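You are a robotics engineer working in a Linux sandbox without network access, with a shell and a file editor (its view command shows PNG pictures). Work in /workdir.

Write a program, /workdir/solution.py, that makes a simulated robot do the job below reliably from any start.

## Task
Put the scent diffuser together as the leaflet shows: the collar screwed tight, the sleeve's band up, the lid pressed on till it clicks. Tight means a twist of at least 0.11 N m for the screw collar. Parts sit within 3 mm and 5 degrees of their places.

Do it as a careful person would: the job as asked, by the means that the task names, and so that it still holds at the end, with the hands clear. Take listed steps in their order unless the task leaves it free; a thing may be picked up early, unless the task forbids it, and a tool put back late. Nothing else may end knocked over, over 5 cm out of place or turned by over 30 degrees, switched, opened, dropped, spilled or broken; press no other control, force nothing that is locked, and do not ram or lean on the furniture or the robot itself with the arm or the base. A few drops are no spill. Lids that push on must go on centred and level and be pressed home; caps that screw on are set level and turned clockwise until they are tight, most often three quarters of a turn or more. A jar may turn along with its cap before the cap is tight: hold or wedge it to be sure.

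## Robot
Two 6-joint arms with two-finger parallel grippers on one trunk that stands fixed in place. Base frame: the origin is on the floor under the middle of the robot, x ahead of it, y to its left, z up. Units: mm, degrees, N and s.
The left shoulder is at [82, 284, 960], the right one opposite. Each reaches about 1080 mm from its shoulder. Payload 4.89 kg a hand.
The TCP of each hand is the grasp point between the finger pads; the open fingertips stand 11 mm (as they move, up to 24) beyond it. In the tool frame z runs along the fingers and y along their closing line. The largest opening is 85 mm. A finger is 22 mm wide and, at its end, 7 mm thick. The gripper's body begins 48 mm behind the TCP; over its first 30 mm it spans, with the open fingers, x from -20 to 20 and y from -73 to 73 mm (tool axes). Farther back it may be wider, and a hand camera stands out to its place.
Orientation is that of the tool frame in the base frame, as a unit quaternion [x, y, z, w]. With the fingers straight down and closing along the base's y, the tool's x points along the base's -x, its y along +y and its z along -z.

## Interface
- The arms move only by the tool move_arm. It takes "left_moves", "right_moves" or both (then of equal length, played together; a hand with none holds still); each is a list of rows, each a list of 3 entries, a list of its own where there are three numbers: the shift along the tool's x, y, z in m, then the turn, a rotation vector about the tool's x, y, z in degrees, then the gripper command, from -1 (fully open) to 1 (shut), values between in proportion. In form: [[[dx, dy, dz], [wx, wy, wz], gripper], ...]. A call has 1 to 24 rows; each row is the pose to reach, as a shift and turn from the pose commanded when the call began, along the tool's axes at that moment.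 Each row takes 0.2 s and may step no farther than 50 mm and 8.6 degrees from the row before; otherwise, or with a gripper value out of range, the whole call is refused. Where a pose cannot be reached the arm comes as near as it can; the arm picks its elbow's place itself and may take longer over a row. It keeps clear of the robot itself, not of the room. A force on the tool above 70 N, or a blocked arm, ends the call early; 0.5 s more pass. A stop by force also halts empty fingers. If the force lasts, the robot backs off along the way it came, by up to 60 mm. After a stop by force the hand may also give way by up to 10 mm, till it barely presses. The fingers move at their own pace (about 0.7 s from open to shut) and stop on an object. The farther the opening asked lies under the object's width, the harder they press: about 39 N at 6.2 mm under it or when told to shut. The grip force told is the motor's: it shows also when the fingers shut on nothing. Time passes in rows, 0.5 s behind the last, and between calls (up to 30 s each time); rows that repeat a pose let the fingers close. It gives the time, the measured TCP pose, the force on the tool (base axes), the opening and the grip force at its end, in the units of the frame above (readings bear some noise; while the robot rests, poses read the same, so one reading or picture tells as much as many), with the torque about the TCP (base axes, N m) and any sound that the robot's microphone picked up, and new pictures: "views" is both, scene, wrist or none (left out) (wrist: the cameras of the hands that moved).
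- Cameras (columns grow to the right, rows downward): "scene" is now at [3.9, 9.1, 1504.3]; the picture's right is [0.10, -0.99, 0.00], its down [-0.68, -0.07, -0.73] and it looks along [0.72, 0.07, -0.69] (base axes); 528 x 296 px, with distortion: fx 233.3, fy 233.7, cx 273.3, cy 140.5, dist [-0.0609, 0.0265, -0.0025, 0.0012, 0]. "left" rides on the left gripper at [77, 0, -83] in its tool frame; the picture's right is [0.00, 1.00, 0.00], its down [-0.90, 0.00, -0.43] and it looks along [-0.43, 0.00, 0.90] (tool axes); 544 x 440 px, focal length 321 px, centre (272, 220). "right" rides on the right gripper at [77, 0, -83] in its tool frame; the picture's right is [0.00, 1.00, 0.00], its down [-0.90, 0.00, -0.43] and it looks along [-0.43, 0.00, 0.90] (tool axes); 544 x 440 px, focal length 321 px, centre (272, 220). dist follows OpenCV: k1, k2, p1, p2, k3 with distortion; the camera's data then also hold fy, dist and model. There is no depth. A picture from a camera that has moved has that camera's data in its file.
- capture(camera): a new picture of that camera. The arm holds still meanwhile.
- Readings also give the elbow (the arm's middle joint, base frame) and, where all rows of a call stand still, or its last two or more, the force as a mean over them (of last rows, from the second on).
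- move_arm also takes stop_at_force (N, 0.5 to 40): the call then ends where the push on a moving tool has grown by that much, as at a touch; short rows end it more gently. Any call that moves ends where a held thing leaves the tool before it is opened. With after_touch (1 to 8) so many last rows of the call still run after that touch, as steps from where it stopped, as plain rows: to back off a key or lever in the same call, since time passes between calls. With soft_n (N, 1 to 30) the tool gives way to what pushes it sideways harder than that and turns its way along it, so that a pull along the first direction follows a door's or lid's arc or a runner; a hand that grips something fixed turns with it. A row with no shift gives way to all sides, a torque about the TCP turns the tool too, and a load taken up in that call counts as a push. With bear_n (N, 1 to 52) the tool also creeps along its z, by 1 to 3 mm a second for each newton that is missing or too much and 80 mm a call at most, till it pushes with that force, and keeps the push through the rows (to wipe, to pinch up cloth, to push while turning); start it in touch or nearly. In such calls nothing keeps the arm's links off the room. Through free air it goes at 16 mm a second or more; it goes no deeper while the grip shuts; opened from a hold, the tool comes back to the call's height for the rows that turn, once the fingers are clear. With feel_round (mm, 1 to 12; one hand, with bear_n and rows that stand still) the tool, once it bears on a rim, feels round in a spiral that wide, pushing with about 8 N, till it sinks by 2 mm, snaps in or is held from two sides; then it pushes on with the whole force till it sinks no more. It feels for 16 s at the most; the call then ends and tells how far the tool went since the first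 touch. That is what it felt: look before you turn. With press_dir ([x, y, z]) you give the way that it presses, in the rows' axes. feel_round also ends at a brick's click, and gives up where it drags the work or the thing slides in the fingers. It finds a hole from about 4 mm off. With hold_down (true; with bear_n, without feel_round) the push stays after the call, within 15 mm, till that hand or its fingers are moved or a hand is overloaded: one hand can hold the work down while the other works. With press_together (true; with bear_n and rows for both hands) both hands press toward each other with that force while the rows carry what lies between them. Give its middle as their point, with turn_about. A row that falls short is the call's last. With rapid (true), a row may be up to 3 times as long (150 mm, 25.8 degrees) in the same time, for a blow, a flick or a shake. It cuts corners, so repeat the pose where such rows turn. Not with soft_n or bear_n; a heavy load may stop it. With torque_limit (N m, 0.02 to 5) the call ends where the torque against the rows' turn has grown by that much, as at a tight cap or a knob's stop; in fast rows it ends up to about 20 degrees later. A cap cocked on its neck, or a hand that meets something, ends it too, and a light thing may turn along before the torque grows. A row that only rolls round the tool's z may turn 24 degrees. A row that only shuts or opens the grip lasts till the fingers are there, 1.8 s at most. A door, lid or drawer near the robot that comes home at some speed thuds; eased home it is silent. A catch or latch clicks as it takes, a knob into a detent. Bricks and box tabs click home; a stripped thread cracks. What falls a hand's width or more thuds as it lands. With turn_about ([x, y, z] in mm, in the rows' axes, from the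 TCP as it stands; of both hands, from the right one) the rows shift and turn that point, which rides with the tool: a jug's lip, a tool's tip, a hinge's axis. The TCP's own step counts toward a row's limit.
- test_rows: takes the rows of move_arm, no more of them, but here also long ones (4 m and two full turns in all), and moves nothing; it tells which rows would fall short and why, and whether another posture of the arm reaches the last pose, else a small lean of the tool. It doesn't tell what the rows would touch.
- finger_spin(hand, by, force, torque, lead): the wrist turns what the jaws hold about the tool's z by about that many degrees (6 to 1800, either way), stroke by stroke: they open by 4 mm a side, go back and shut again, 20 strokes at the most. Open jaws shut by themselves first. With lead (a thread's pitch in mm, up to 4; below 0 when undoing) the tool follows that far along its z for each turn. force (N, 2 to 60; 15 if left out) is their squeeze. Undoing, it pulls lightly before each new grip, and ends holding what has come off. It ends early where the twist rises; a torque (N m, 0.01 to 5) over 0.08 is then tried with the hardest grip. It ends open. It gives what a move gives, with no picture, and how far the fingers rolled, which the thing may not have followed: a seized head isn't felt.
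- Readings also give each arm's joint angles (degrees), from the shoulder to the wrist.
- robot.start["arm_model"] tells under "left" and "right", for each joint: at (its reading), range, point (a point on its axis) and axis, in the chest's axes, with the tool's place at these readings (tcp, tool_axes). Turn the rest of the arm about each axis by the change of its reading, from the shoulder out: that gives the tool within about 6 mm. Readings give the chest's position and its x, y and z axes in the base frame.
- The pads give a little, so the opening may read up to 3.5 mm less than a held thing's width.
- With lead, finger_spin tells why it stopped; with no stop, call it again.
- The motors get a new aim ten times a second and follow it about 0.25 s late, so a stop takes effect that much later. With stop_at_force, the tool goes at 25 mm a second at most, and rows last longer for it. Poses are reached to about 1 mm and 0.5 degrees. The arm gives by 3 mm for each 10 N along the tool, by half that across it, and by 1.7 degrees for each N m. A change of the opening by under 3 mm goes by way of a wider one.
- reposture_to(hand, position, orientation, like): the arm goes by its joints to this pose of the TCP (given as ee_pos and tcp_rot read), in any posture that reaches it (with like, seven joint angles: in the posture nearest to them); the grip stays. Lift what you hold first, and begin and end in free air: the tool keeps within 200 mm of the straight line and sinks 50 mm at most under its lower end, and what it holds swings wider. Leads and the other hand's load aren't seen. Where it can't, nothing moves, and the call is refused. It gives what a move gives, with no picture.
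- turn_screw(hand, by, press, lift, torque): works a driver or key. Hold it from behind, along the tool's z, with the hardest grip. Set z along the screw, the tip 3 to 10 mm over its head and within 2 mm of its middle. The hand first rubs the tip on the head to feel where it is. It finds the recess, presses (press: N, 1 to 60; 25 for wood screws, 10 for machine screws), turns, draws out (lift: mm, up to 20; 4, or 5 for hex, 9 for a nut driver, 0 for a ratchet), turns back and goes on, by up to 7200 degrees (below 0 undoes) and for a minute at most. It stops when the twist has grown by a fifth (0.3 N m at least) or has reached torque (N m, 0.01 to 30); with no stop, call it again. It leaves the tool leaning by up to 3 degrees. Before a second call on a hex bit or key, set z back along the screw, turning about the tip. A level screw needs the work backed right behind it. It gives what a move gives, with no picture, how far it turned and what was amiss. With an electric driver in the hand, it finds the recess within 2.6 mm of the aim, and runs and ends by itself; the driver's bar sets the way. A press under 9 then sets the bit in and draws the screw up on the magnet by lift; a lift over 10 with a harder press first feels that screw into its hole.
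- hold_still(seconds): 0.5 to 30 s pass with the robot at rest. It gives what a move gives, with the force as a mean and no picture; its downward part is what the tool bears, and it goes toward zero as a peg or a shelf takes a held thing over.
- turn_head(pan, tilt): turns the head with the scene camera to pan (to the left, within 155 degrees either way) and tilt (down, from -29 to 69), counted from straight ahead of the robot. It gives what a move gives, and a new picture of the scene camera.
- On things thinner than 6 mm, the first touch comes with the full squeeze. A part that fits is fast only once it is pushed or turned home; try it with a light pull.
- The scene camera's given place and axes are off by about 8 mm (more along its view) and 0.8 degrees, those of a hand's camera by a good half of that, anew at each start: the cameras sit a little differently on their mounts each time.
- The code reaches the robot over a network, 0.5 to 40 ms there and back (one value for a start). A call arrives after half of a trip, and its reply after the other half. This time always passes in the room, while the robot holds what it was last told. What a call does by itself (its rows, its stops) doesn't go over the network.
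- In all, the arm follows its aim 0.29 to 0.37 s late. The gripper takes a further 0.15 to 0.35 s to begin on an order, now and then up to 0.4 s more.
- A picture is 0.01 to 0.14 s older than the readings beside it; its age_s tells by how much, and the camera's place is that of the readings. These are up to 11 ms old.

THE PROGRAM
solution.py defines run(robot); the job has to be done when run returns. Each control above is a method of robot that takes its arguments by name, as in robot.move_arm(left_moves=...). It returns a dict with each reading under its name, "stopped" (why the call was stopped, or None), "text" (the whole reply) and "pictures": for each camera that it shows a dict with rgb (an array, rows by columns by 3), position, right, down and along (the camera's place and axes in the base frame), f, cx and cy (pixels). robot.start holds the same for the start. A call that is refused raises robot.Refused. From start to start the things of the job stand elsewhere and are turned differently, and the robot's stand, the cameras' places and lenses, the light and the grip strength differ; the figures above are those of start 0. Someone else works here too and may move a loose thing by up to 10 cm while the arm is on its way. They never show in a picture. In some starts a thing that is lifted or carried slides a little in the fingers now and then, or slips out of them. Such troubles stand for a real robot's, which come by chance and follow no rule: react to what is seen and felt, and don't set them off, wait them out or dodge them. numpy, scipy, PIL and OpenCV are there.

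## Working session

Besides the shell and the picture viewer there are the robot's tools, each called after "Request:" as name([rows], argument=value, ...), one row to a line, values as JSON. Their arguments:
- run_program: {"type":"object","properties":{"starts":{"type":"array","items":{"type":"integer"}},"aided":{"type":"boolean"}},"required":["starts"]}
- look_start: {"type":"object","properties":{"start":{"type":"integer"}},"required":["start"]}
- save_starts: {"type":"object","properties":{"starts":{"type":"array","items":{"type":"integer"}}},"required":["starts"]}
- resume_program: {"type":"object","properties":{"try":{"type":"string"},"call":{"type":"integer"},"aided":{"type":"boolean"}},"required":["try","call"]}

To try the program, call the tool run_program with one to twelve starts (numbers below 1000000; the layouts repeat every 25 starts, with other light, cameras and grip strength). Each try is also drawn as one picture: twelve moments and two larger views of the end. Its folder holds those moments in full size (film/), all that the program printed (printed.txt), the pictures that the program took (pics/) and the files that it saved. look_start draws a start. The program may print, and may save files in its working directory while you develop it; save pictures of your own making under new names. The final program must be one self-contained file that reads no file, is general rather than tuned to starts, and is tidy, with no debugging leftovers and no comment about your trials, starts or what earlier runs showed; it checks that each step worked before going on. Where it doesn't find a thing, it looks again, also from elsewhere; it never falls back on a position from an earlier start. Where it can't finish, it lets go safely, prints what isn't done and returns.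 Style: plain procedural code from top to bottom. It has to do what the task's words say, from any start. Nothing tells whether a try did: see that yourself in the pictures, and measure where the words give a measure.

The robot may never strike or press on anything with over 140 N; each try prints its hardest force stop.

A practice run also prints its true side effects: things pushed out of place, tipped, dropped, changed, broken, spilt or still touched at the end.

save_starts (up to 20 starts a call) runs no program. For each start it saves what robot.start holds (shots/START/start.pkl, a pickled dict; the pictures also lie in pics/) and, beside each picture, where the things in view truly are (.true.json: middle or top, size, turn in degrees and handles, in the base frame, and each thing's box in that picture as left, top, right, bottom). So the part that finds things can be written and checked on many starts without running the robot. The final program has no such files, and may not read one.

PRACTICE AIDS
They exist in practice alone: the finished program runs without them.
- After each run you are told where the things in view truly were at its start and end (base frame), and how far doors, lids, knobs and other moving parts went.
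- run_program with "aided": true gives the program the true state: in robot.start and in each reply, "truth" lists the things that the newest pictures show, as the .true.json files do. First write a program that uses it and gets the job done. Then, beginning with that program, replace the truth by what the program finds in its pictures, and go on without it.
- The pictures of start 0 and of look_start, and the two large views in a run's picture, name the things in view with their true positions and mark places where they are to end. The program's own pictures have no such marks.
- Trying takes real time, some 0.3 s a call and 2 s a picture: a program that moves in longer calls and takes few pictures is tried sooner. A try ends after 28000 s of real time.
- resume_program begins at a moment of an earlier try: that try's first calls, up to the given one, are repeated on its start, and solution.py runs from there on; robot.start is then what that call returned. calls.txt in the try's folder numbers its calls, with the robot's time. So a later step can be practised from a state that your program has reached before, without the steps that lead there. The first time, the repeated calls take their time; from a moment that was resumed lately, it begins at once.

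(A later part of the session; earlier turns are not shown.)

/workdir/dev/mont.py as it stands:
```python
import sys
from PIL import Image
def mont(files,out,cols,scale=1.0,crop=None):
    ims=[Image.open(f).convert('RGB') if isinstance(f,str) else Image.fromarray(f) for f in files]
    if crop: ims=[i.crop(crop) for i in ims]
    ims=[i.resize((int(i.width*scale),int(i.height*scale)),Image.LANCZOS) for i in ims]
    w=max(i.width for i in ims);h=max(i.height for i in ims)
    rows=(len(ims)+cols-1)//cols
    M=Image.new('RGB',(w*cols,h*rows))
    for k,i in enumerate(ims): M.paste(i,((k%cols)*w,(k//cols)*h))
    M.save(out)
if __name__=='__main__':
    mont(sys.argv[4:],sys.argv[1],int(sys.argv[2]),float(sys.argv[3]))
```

View /workdir/dev/m.png

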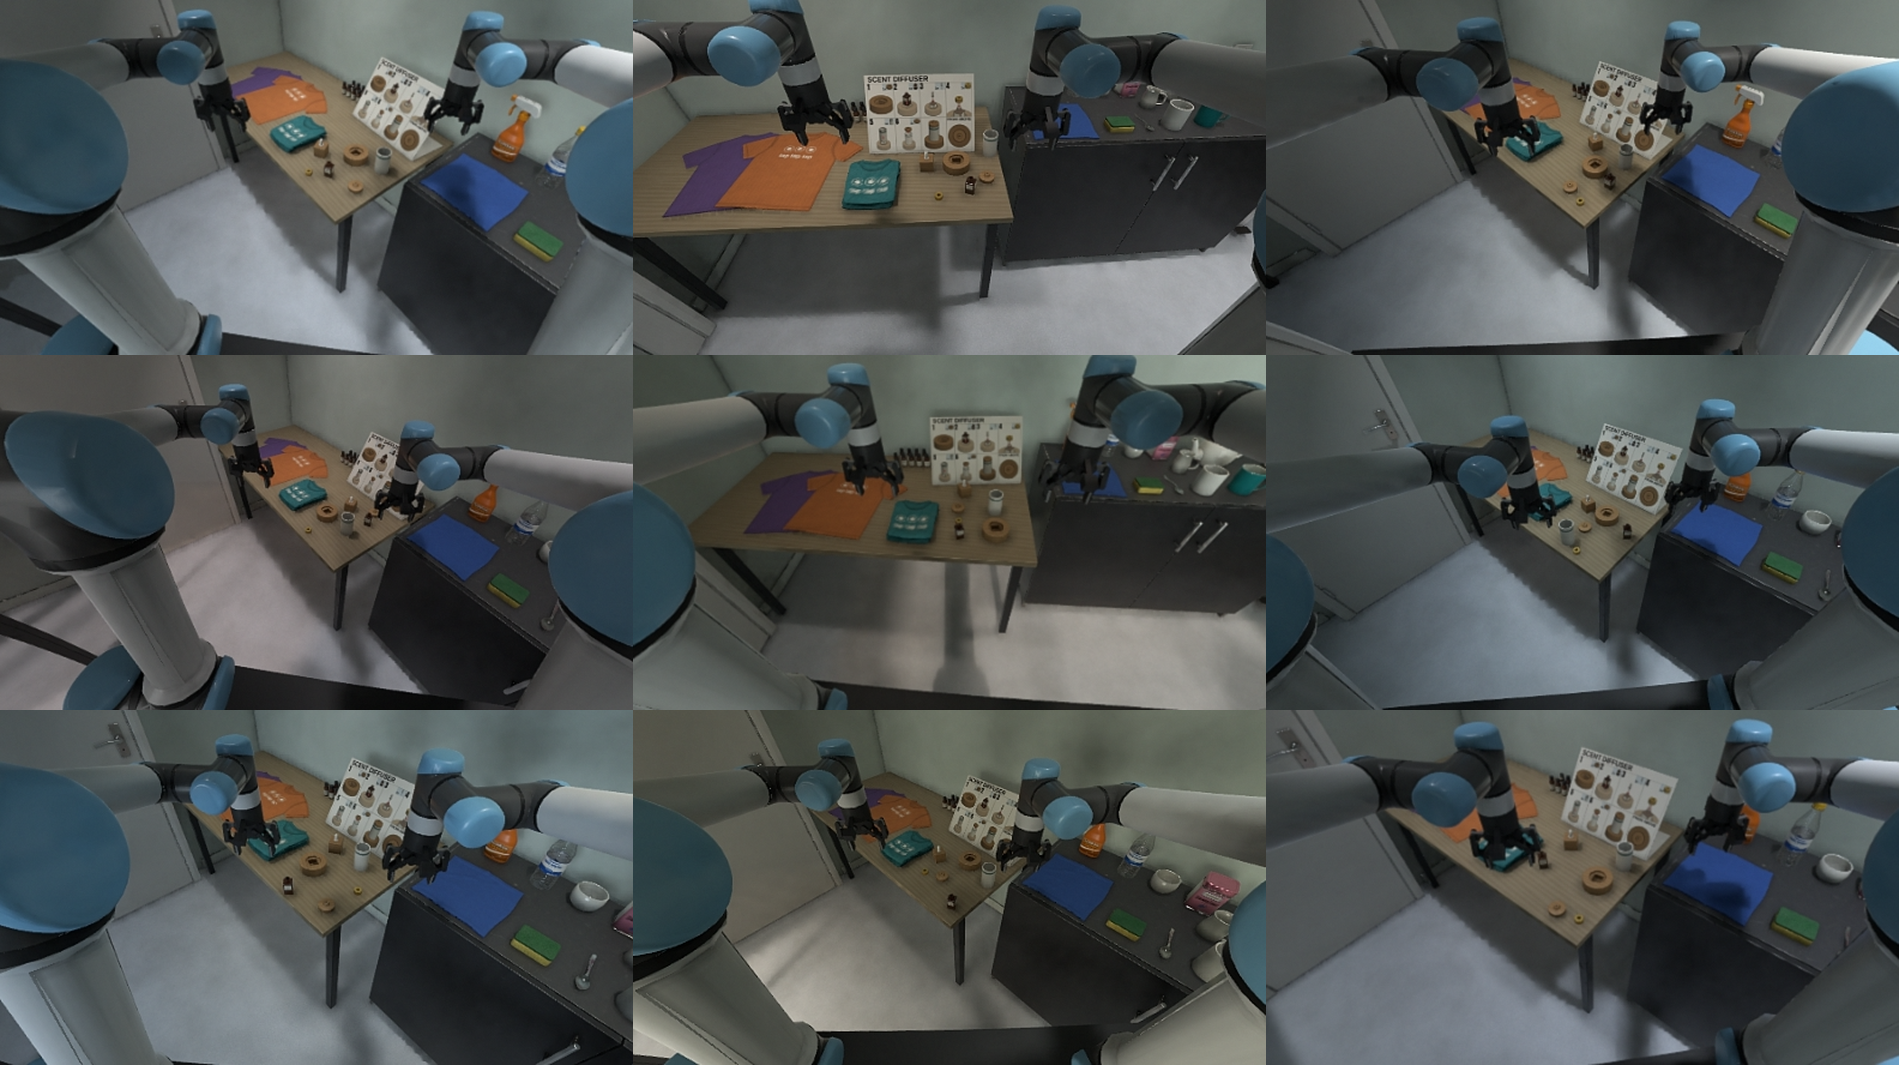

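View /workdir/dev/m2.png

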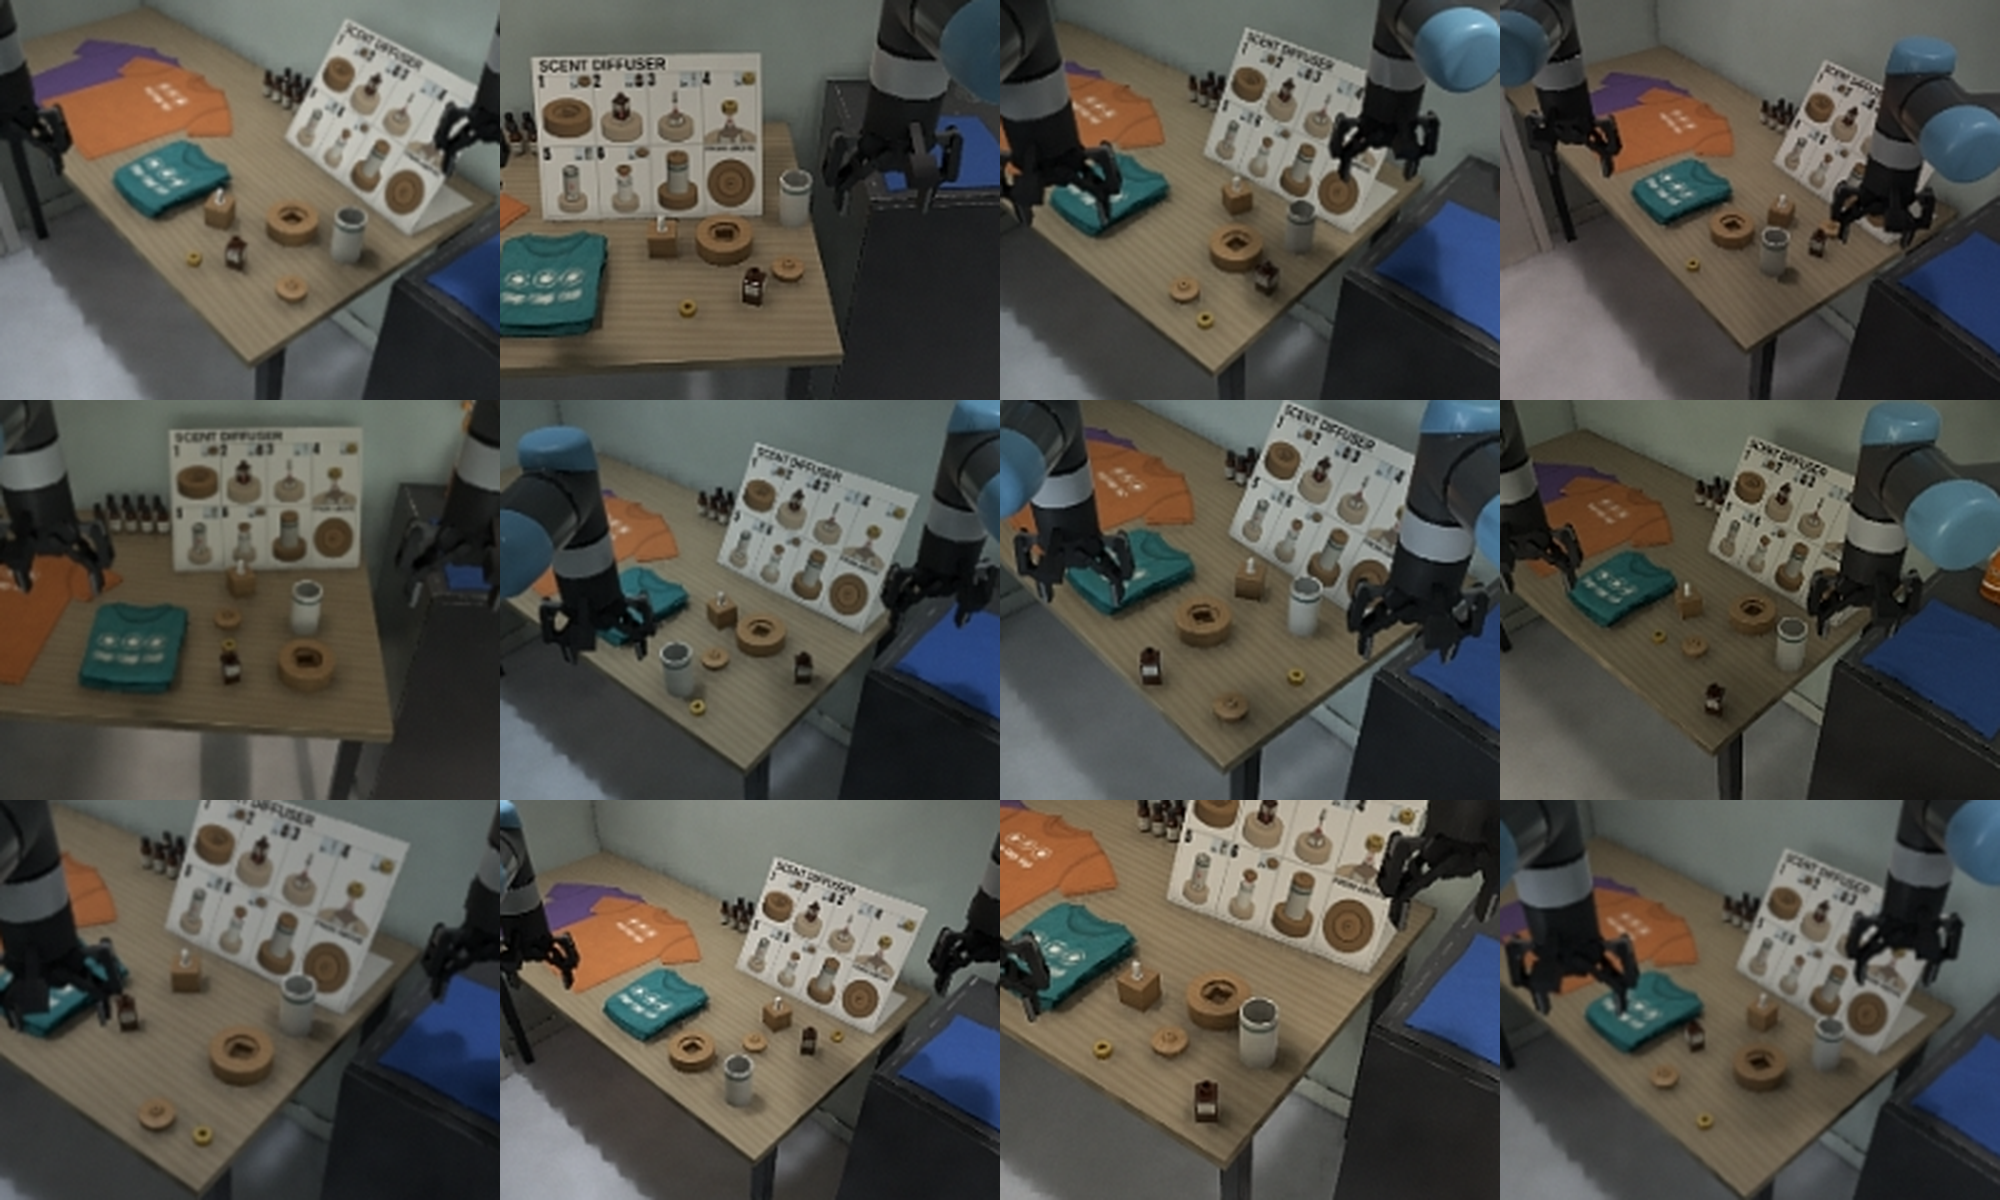

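```bash
cd /workdir; cat > dev/lib0.py <<'E'
import numpy as np, json, pickle
from scipy.spatial.transform import Rotation as Rot
DOWN=Rot.from_quat([0,1,0,0])
def pose(r,h): return np.array(r[h+'_ee_pos'],float), Rot.from_quat(r[h+'_tcp_rot'])
def down(yaw): return Rot.from_euler('z',yaw,degrees=True)*DOWN
class S: last=None; grip={'left':-1,'right':-1}
def goto(robot,h,p,R,g=None,step=45,astep=8,views=None,**kw):
    if g is not None: S.grip[h]=g
    p=np.array(p,float)
    while True:
        p0,R0=pose(S.last,h)
        d=R0.inv().apply(p-p0); w=(R0.inv()*R).as_rotvec(degrees=True)
        n=max(1,int(np.ceil(max(np.linalg.norm(d)/step,np.linalg.norm(w)/astep))))
        m=min(n,24)
        rows=[[list(d*k/n/1000),list(w*k/n),S.grip[h]] for k in range(1,m+1)]
        a={h+'_moves':rows}
        if views and m==n: a['views']=views
        S.last=robot.move_arm(**a,**kw)
        if S.last['stopped'] or m==n: return S.last
CAMP=np.array([77,0,-83.]); CAMA=np.array([-0.4307,0,0.9025])
def look_pose(target,dist,az,el):
    """camera looks at target, heading az, pitched down by el"""
    R=Rot.from_euler('z',az,degrees=True)*Rot.from_euler('y',-(64.5-el),degrees=True)*DOWN
    a=R.apply(CAMA)
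    return np.array(target)-a*dist-R.apply(CAMP),R
def thing(r,name):
    for t in r['truth']:
        if t['name']==name: return t
E
cat dev/lib0.py > solution.py; cat >> solution.py <<'E'
def run(robot):
    S.last=robot.start
    print(robot.start['truth'])
    h='right'
    def shot(t,d,az,el):
        p,R=look_pose(t,d,az,el)
        print('go',p.round(),az,el)
        r=goto(robot,h,p,R)
        r=robot.capture(camera=h)
        print(r['text']); print(r.get('truth'))
    goto(robot,'left',[500,450,1100],DOWN)
    shot([1075,-20,880],380,0,35)
    for z in (940,830):
        for y in (-130,-20,90):
            shot([1075+(z-880)*0.4,y,z],215,0,35)
    goto(robot,h,[760,-20,1050],DOWN)
E

```

```text
(no output)
```

View /workdir/runs/002_start1/pics/000_scene.png

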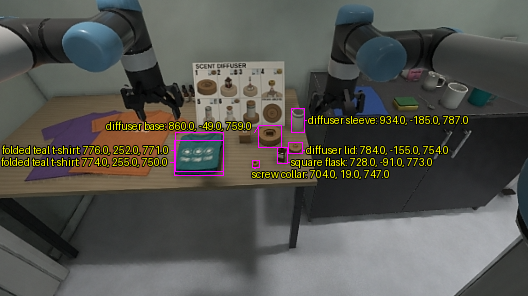

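```bash
cd /workdir; cat > dev/cam.py <<'E'
import numpy as np, cv2
def Kof(c): return np.array([[c['f'],0,c['cx']],[0,c.get('fy',c['f']),c['cy']],[0,0,1.]])
def rays(c,uv):
    uv=np.asarray(uv,float).reshape(-1,1,2)
    n=cv2.undistortPoints(uv,Kof(c),np.array(c.get('dist',np.zeros(5)),float)).reshape(-1,2)
    return n[:,:1]*np.array(c['right'])+n[:,1:]*np.array(c['down'])+np.array(c['along'])
def onz(c,uv,z):
    d=rays(c,uv);o=np.array(c['position'],float)
    return o+d*((z-o[2])/d[:,2:])
def proj(c,P):
    P=np.asarray(P,float).reshape(-1,3)-np.array(c['position'])
    Q=P@np.array([c['right'],c['down'],c['along']]).T
    return cv2.projectPoints(Q,np.zeros(3),np.zeros(3),Kof(c),np.array(c.get('dist',np.zeros(5)),float))[0].reshape(-1,2)
E
python3 -c "
import sys,pickle;sys.path.insert(0,'dev')
from cam import *
c=pickle.load(open('shots/1/start.pkl','rb'))['pictures']['scene']
print(onz(c,[(197,131),(284,131)],740));print(onz(c,[(193,62),(285,62)],1005)); print(onz(c,[(245,137)],765))
for s in range(25):
    c=pickle.load(open(f'shots/{s}/start.pkl','rb'))['pictures']
    print(s,c['scene']['f'],c['scene']['position'],c['left']['f'],c['right']['f'],c['right']['rgb'].shape, c['right'].get('dist'))
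"
```

```text
[[ 934.95090172  298.49132296  740.        ]
 [ 906.79103327 -118.18379695  740.        ]]
[[1116.16282036  292.82445119 1005.        ]
 [1082.74262468 -132.6888571  1005.        ]]
[[847.65772358  64.56813336 765.        ]]
0 233.3 [   3.9    9.1 1504.3] 320.7 320.7 (440, 544, 3) None
1 248.6 [   4.9   -6.1 1505.8] 320.7 320.7 (440, 544, 3) None
2 221.6 [   3.9   -3.9 1503.7] 320.7 320.7 (440, 544, 3) None
3 196.5 [   4.2   10.9 1505.3] 320.7 320.7 (440, 544, 3) None
4 225.1 [   3.6    7.8 1503.7] 320.7 320.7 (440, 544, 3) None
5 211.7 [   3.8   -7.7 1504.1] 320.7 320.7 (440, 544, 3) None
6 247.1 [   3.7    5.8 1503.6] 320.7 320.7 (440, 544, 3) None
7 204.1 [   3.3   -1.7 1502.7] 320.7 320.7 (440, 544, 3) None
8 253.0 [   1.6  -10.7 1500.9] 320.7 320.7 (440, 544, 3) None
9 197.2 [   4.    -2.3 1503.8] 320.7 320.7 (440, 544, 3) None
10 263.4 [  -1.8  -14.9 1496.6] 320.7 320.7 (440, 544, 3) None
11 215.2 [4.0000e+00 5.0000e-01 1.5038e+03] 320.7 320.7 (440, 544, 3) None
12 207.9 [-9.0000e-01  9.0000e-01  1.4959e+03] 320.7 320.7 (440, 544, 3) None
13 259.3 [-1.0000e-01 -7.4000e+00  1.4976e+03] 320.7 320.7 (440, 544, 3) None
14 248.0 [ 3.8000e+00 -1.1000e+00  1.5035e+03] 320.7 320.7 (440, 544, 3) None
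15 242.4 [ 4.0000e+00 -1.4000e+00  1.5039e+03] 320.7 320.7 (440, 544, 3) None
16 258.4 [ 1.5000e+00 -9.3000e+00  1.5005e+03] 320.7 320.7 (440, 544, 3) None
17 240.2 [   4.4  -12.1 1502.3] 320.7 320.7 (440, 544, 3) None
18 214.4 [   5.7    6.3 1507.4] 320.7 320.7 (440, 544, 3) None
19 201.0 [ 2.8000e+00 -5.0000e-01  1.5017e+03] 320.7 320.7 (440, 544, 3) None
20 211.2 [   4.3   -9.8 1505.4] 320.7 320.7 (440, 544, 3) None
21 242.0 [   3.8   -5.8 1503.7] 320.7 320.7 (440, 544, 3) None
22 206.1 [   4.5  -11.  1506. ] 320.7 320.7 (440, 544, 3) None
23 247.2 [-8.0000e-01 -2.0900e+01  1.5001e+03] 320.7 320.7 (440, 544, 3) None
24 215.3 [ 1.7e+00 -1.2e+00  1.5e+03] 320.7 320.7 (440, 544, 3) None
```

```bash
cd /workdir; cat dev/lib0.py > solution.py; cat >> solution.py <<'E'
def run(robot):
    S.last=robot.start
    h='right'
    def shot(t,d,az,el):
        p,R=look_pose(t,d,az,el)
        print('go',p.round(),az,el)
        r=goto(robot,h,p,R)
        r=robot.capture(camera=h)
        print(r['text']); print(r.get('truth'))
    goto(robot,'left',[500,500,1100],DOWN)
    shot([1020,85,893],380,0,35)
    for z in (950,830):
        for y in (-65,35,135,235):
            shot([1008+(z-873)*0.64,y,z],190,0,35)
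    goto(robot,h,[760,-20,1000],DOWN)
    for name,t in (('base',[860,-49,778]),('flask',[728,-91,800]),('collar',[704,19,750]),('lid',[784,-155,760]),('block',[850,62,800])):
        for el,d in ((90,185),(64.5,185),(40,190)):
            p,R=look_pose(t,d,0,el)
            if name in('collar','lid'): d-=15
            shot(t,d,0,el)
        p,R=pose(S.last,h); goto(robot,h,[p[0]-30,p[1],930],DOWN)
    shot([934,-185,830],185,0,64.5)
    shot([934,-185,800],200,0,40)
    goto(robot,h,[760,-200,1000],DOWN)
E

```

```text
(no output)
```

Request:
run_program(starts=[1], aided=true)

```text
start 1: the program ran to its end; ended at 54 s after 60 calls; force stops 0; side effects: none; picture: runs/004_start1/film.png
truly, at the start (base frame, mm): diffuser base middle [860.0, -49.0, 759.0], turned -97.0 degrees; square flask middle [728.0, -91.0, 773.0], turned 68.0 degrees; diffuser sleeve middle [934.0, -185.0, 787.0], turned 81.0 degrees; screw collar middle [704.0, 19.0, 747.0], turned -133.0 degrees; diffuser lid middle [784.0, -155.0, 754.0], turned -90.0 degrees; folded teal t-shirt middle [776.0, 252.0, 771.0], turned -89.0 degrees; folded teal t-shirt middle [774.0, 255.0, 750.0], turned -91.0 degrees
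truly, at the end (base frame, mm): diffuser base middle [860.0, -49.0, 759.0], turned -97.0 degrees; square flask middle [728.0, -91.0, 773.0], turned 68.0 degrees; mist nozzle middle [859.0, 62.0, 782.0], turned 178.0 degrees; diffuser sleeve middle [934.0, -185.0, 787.0], turned 81.0 degrees; screw collar middle [704.0, 19.0, 747.0], turned -133.0 degrees; diffuser lid middle [784.0, -155.0, 754.0], turned -90.0 degrees; drying block middle [859.0, 62.0, 765.0], turned -92.0 degrees; face cloth middle [988.0, -462.0, 853.0], its own corners [[863.0, -335.0, 853.0], [859.0, -577.0, 854.0], [1104.0, -584.0, 853.0], [1109.0, -342.0, 854.0]], 100% lying open; leaflet middle [1043.0, 82.0, 873.0], turned -91.0 degrees
', 'centre': [728.0, -91.0, 773.0], 'size': [32.0, 32.0, 66.0], 'yaw': 68.0, 'tilt': 0, 'foot_top_z': [740.0, 806.0]}, {'name': 'diffuser sleeve', 'centre': [934.0, -185.0, 787.0], 'size': [56.0, 56.0, 95.0], 'yaw': 81.0, 'tilt': 0, 'foot_top_z': [740.0, 835.0]}, {'name': 'screw collar', 'centre': [704.0, 19.0, 747.0], 'size': [28.0, 28.0, 15.0], 'yaw': -133.0, 'tilt': 0, 'foot_top_z': [740.0, 755.0]}, {'name': 'diffuser lid', 'centre': [784.0, -155.0, 754.0], 'size': [56.0, 56.0, 29.0], 'yaw': -90.0, 'tilt': 0, 'foot_top_z': [740.0, 769.0]}, {'name': 'face cloth', 'centre': [988.0, -462.0, 853.0], 'corners': [[859.0, -577.0, 854.0], [1104.0, -584.0, 853.0], [1109.0, -342.0, 854.0], [863.0, -335.0, 853.0]], 'top_z': 855.0, 'own_corners': [[863.0, -335.0, 853.0], [859.0, -577.0, 854.0], [1104.0, -584.0, 853.0], [1109.0, -342.0, 854.0]], 'lies_open': 1.0}, {'name': 'drying block', 'centre': [859.0, 62.0, 765.0], 'size': [50.0, 50.0, 50.0], 'yaw': -92.0, 'tilt': 0, 'foot_top_z': [740.0, 790.0]}, {'name': 'leaflet', 'centre': [1043.0, 82.0, 873.0], 'size': [420.0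, 193.0, 265.0], 'yaw': -91.0, 'tilt': 0, 'foot_top_z': [740.0, 1005.0]}]
go [ 885. -185.  885.] 0 40
taken
[{'name': 'diffuser base', 'centre': [860.0, -49.0, 759.0], 'size': [104.0, 104.0, 38.0], 'yaw': -97.0, 'tilt': 0, 'foot_top_z': [740.0, 778.0]}, {'name': 'square flask', 'centre': [728.0, -91.0, 773.0], 'size': [32.0, 32.0, 66.0], 'yaw': 68.0, 'tilt': 0, 'foot_top_z': [740.0, 806.0]}, {'name': 'diffuser sleeve', 'centre': [934.0, -185.0, 787.0], 'size': [56.0, 56.0, 95.0], 'yaw': 81.0, 'tilt': 0, 'foot_top_z': [740.0, 835.0]}, {'name': 'screw collar', 'centre': [704.0, 19.0, 747.0], 'size': [28.0, 28.0, 15.0], 'yaw': -133.0, 'tilt': 0, 'foot_top_z': [740.0, 755.0]}, {'name': 'diffuser lid', 'centre': [784.0, -155.0, 754.0], 'size': [56.0, 56.0, 29.0], 'yaw': -90.0, 'tilt': 0, 'foot_top_z': [740.0, 769.0]}, {'name': 'drying block', 'centre': [859.0, 62.0, 765.0], 'size': [50.0, 50.0, 50.0], 'yaw': -92.0, 'tilt': 0, 'foot_top_z': [740.0, 790.0]}, {'name': 'face cloth', 'centre': [988.0, -462.0, 853.0], 'corners': [[859.0, -577.0, 854.0], [1104.0, -584.0, 853.0], [1109.0, -342.0, 854.0], [863.0, -335.0, 853.0]], 'top_z': 855.0, 'own_corners': [[863.0, -335.0, 853.0], [859.0, -577.0, 854.0], [1104.0, -584.0, 853.0], [1109.0, -342.0, 854.0]], 'lies_open': 1.0}, {'name': 'leaflet', 'centre': [1043.0, 82.0, 873.0], 'size': [420.0, 193.0, 265.0], 'yaw': -91.0, 'tilt': 0, 'foot_top_z': [740.0, 1005.0]}]
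```

```bash
cd /workdir; ls runs/004_start1 runs/004_start1/pics; cat runs/004_start1/calls.txt | head -20; python3 -c "
import sys,glob;sys.path.insert(0,'dev')
from mont import mont
import numpy as np
from PIL import Image
f=sorted(glob.glob('runs/004_start1/pics/*right.png'))
print(f)
L=lambda x:np.array(Image.open(x).convert('RGB').rotate(180))
mont([L(f[1])],'dev/m.png',1,2.5)
mont([L(f[i]) for i in (5,4,3,2)],'dev/m1.png',2,1.7)
mont([L(f[i]) for i in (9,8,7,6)],'dev/m2.png',2,1.7)
"
```

```text
runs/004_start1:
calls.txt
film
film.png
pics
printed.txt
solution.py

runs/004_start1/pics:
000_left.json
000_left.png
000_right.json
000_right.png
000_scene.json
000_scene.png
004_right.json
004_right.png
006_right.json
006_right.png
008_right.json
008_right.png
010_right.json
010_right.png
013_right.json
013_right.png
015_right.json
015_right.png
017_right.json
017_right.png
019_right.json
019_right.png
021_right.json
021_right.png
025_right.json
025_right.png
027_right.json
027_right.png
029_right.json
029_right.png
033_right.json
033_right.png
035_right.json
035_right.png
037_right.json
037_right.png
041_right.json
041_right.png
043_right.json
043_right.png
045_right.json
045_right.png
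049_right.json
049_right.png
051_right.json
051_right.png
053_right.json
053_right.png
057_right.json
057_right.png
059_right.json
059_right.png
062_right.json
062_right.png
065_right.json
065_right.png
068_right.json
068_right.png
1 1.8 s move_arm
2 5.1 s move_arm
3 5.1 s capture
4 7.0 s move_arm
5 7.0 s capture
6 8.7 s move_arm
7 8.7 s capture
8 9.5 s move_arm
9 9.6 s capture
10 10.4 s move_arm
11 10.4 s capture
12 11.8 s move_arm
13 11.9 s capture
14 13.1 s move_arm
15 13.1 s capture
16 14.1 s move_arm
17 14.1 s capture
18 15.0 s move_arm
19 15.0 s capture
20 16.9 s move_arm
['runs/004_start1/pics/000_right.png', 'runs/004_start1/pics/004_right.png', 'runs/004_start1/pics/006_right.png', 'runs/004_start1/pics/008_right.png', 'runs/004_start1/pics/010_right.png', 'runs/004_start1/pics/013_right.png', 'runs/004_start1/pics/015_right.png', 'runs/004_start1/pics/017_right.png', 'runs/004_start1/pics/019_right.png', 'runs/004_start1/pics/021_right.png', 'runs/004_start1/pics/025_right.png', 'runs/004_start1/pics/027_right.png', 'runs/004_start1/pics/029_right.png', 'runs/004_start1/pics/033_right.png', 'runs/004_start1/pics/035_right.png', 'runs/004_start1/pics/037_right.png', 'runs/004_start1/pics/041_right.png', 'runs/004_start1/pics/043_right.png', 'runs/004_start1/pics/045_right.png', 'runs/004_start1/pics/049_right.png', 'runs/004_start1/pics/051_right.png', 'runs/004_start1/pics/053_right.png', 'runs/004_start1/pics/057_right.png', 'runs/004_start1/pics/059_right.png', 'runs/004_start1/pics/062_right.png', 'runs/004_start1/pics/065_right.png', 'runs/004_start1/pics/068_right.png']
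```

View /workdir/dev/m.png

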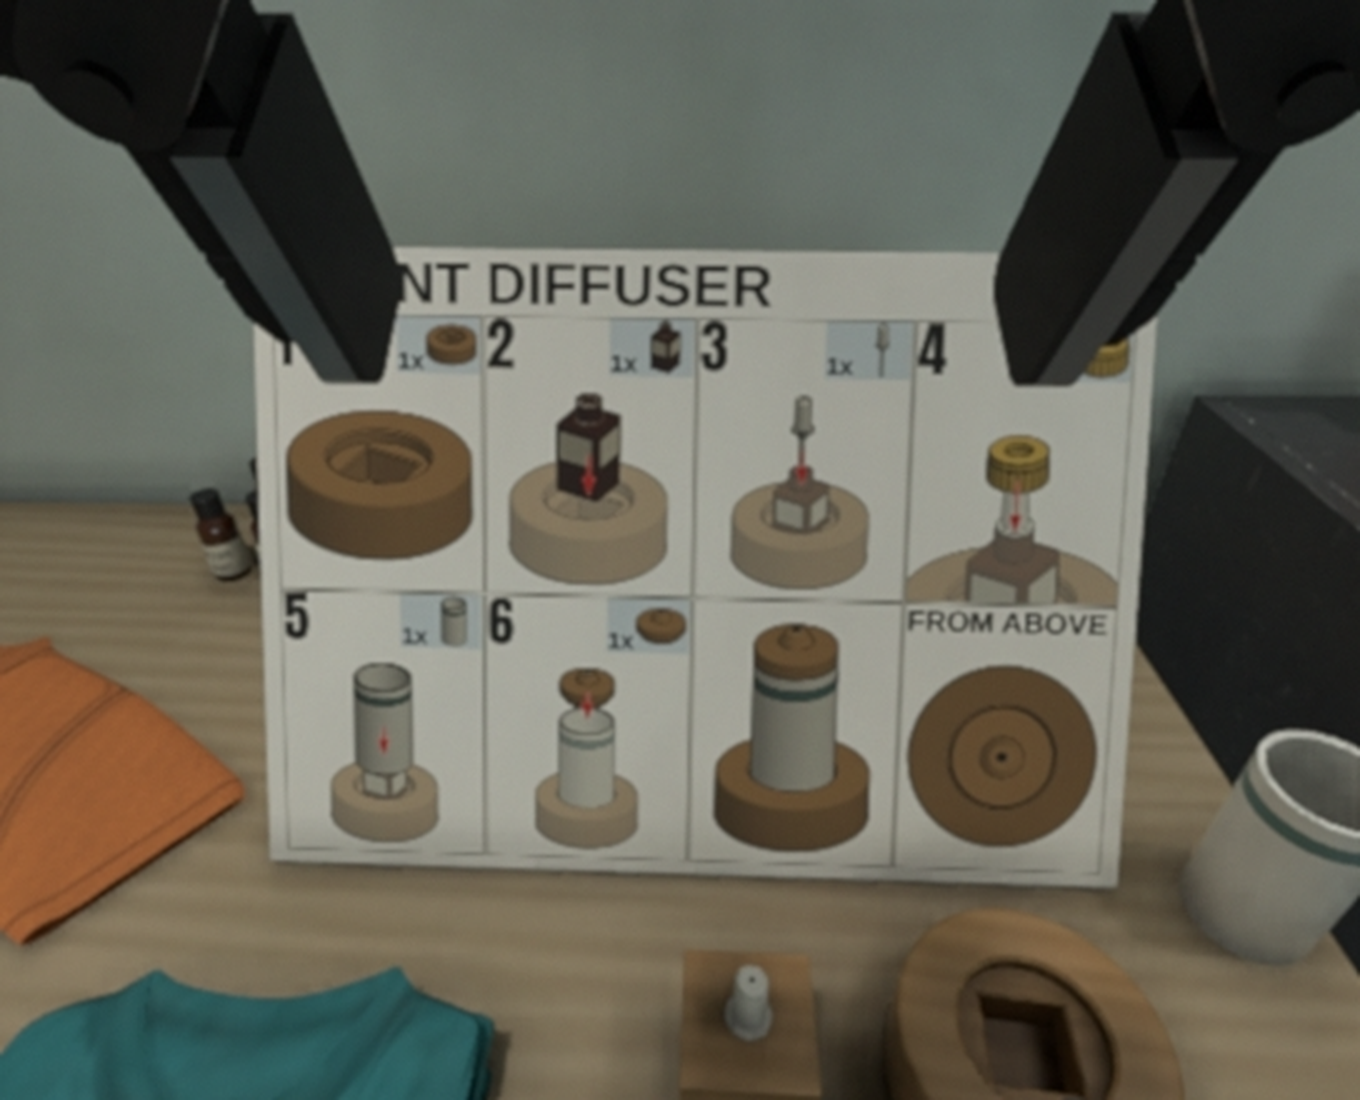

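View /workdir/dev/m1.png

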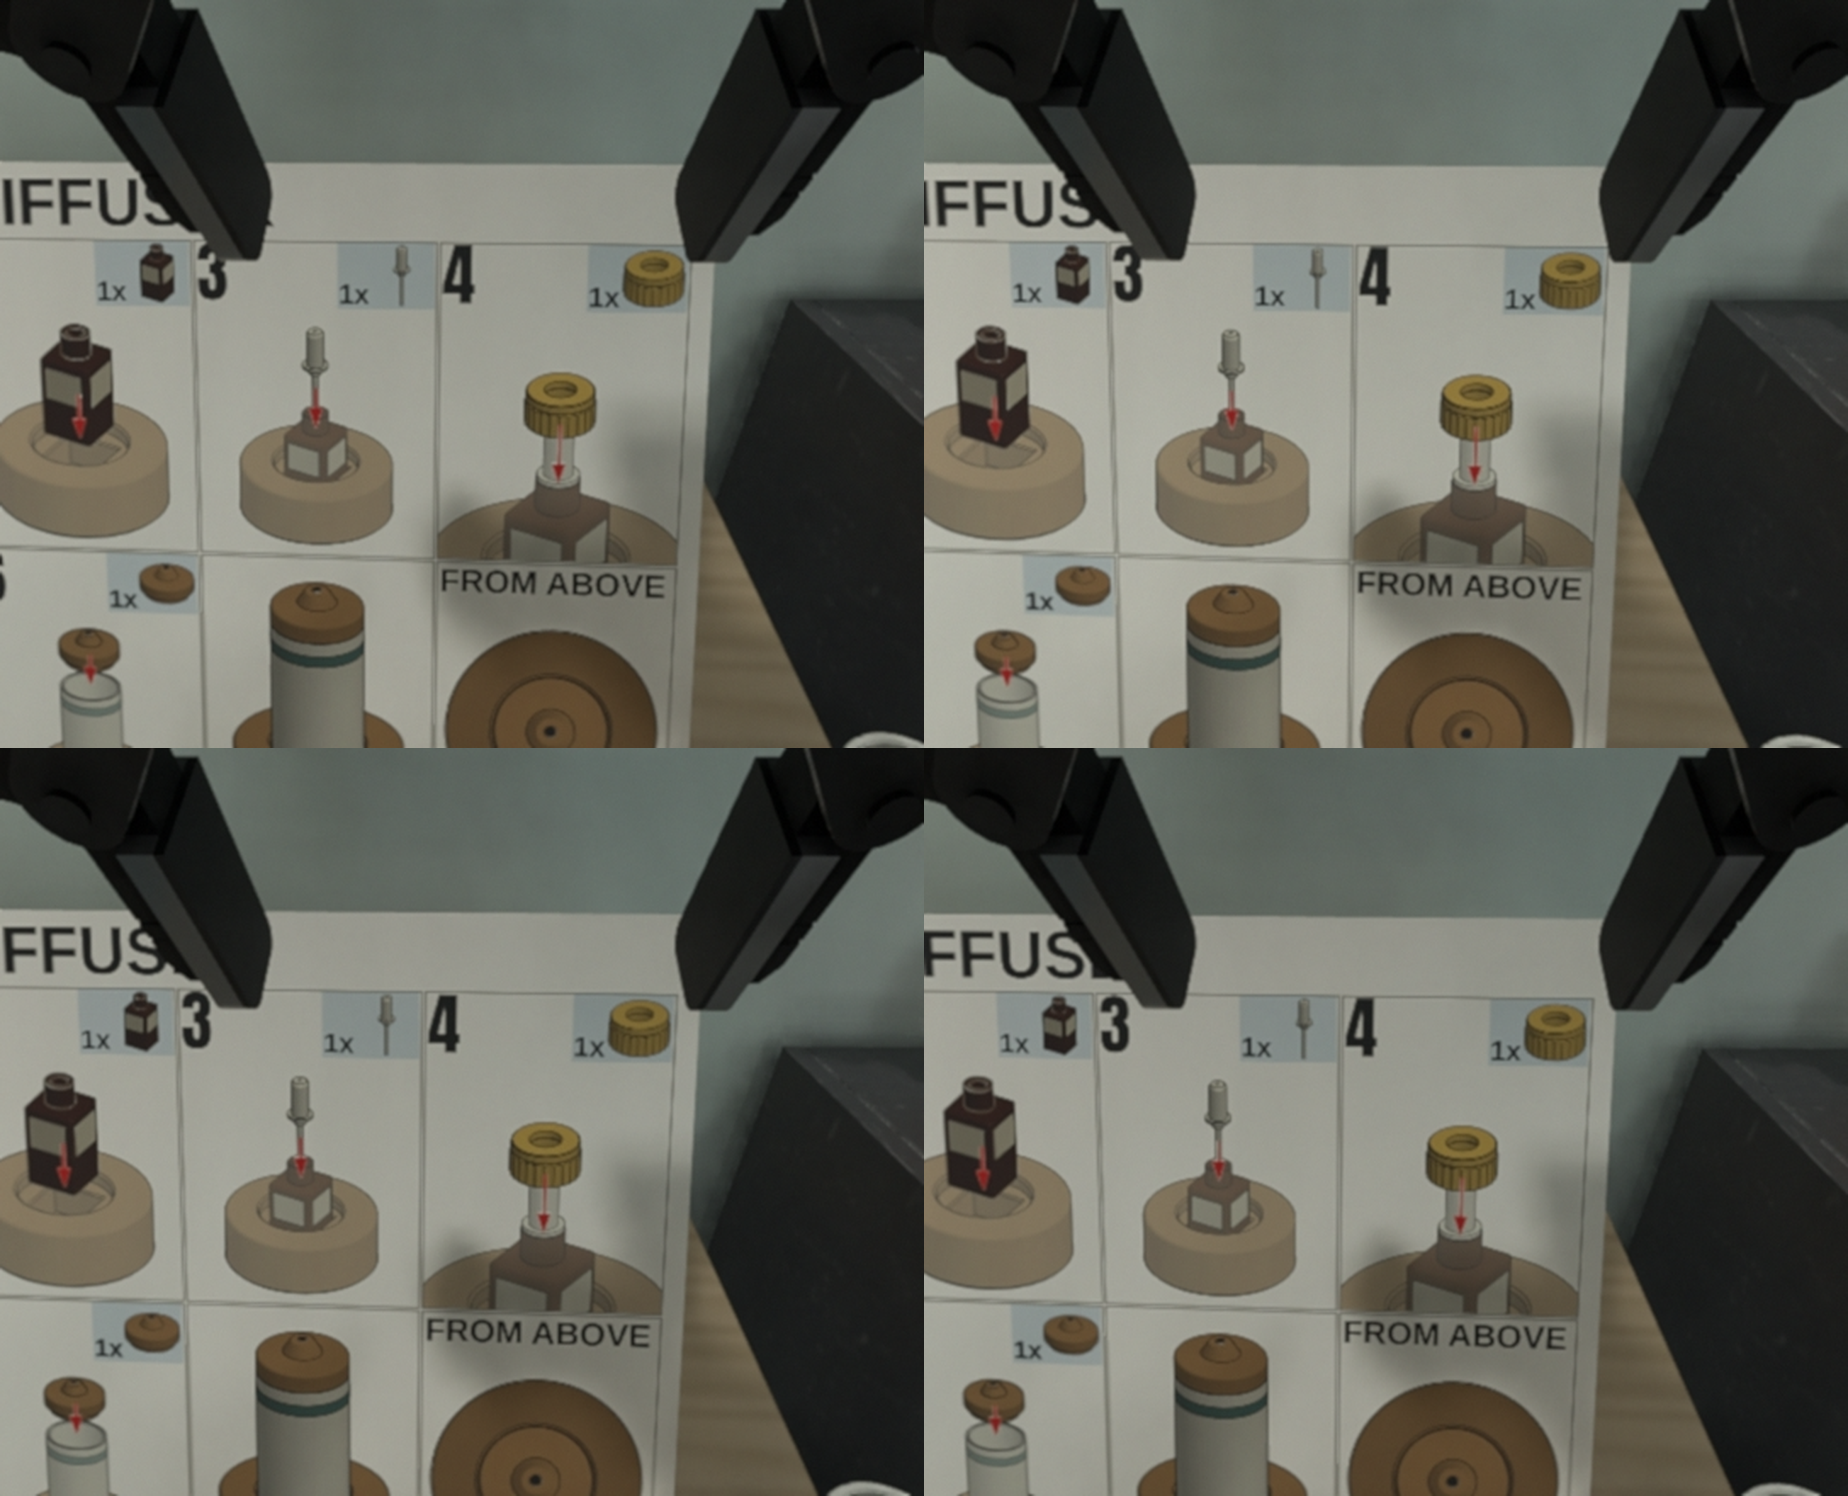

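View /workdir/dev/m2.png

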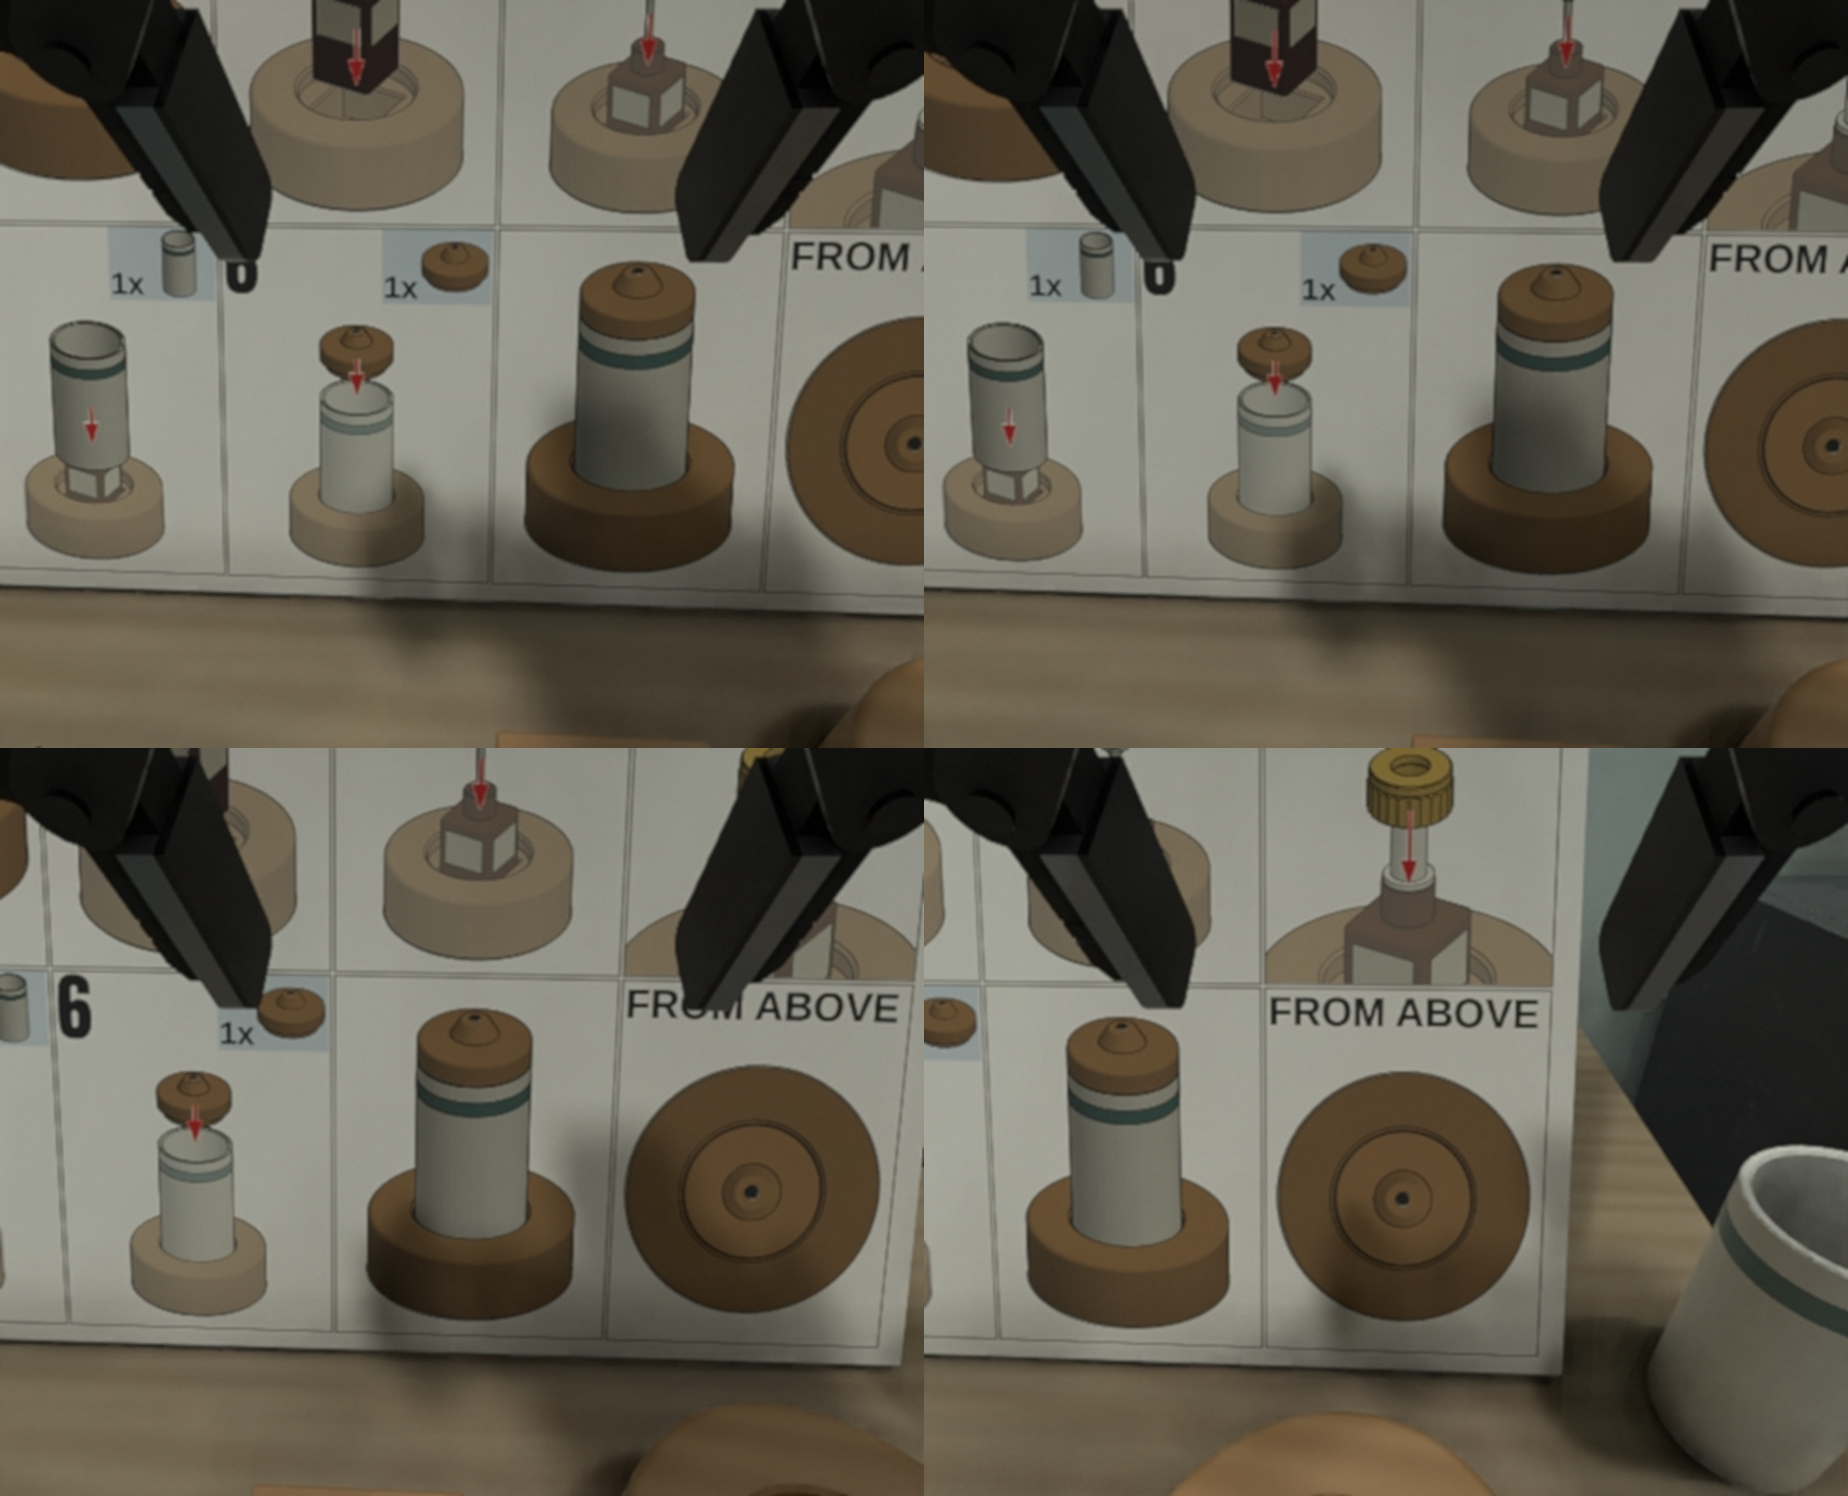

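```bash
cd /workdir; python3 -c "
import sys,glob;sys.path.insert(0,'dev')
from mont import mont
import numpy as np
from PIL import Image
f=sorted(glob.glob('runs/004_start1/pics/*right.png'))
L=lambda x:np.array(Image.open(x).convert('RGB').rotate(180))
mont([L(x) for x in f[10:19]],'dev/m1.png',3,2.2,(132,100,412,340))
mont([L(x) for x in f[19:]],'dev/m2.png',3,2.2,(132,100,412,340))
"
```

```text
(no output)
```

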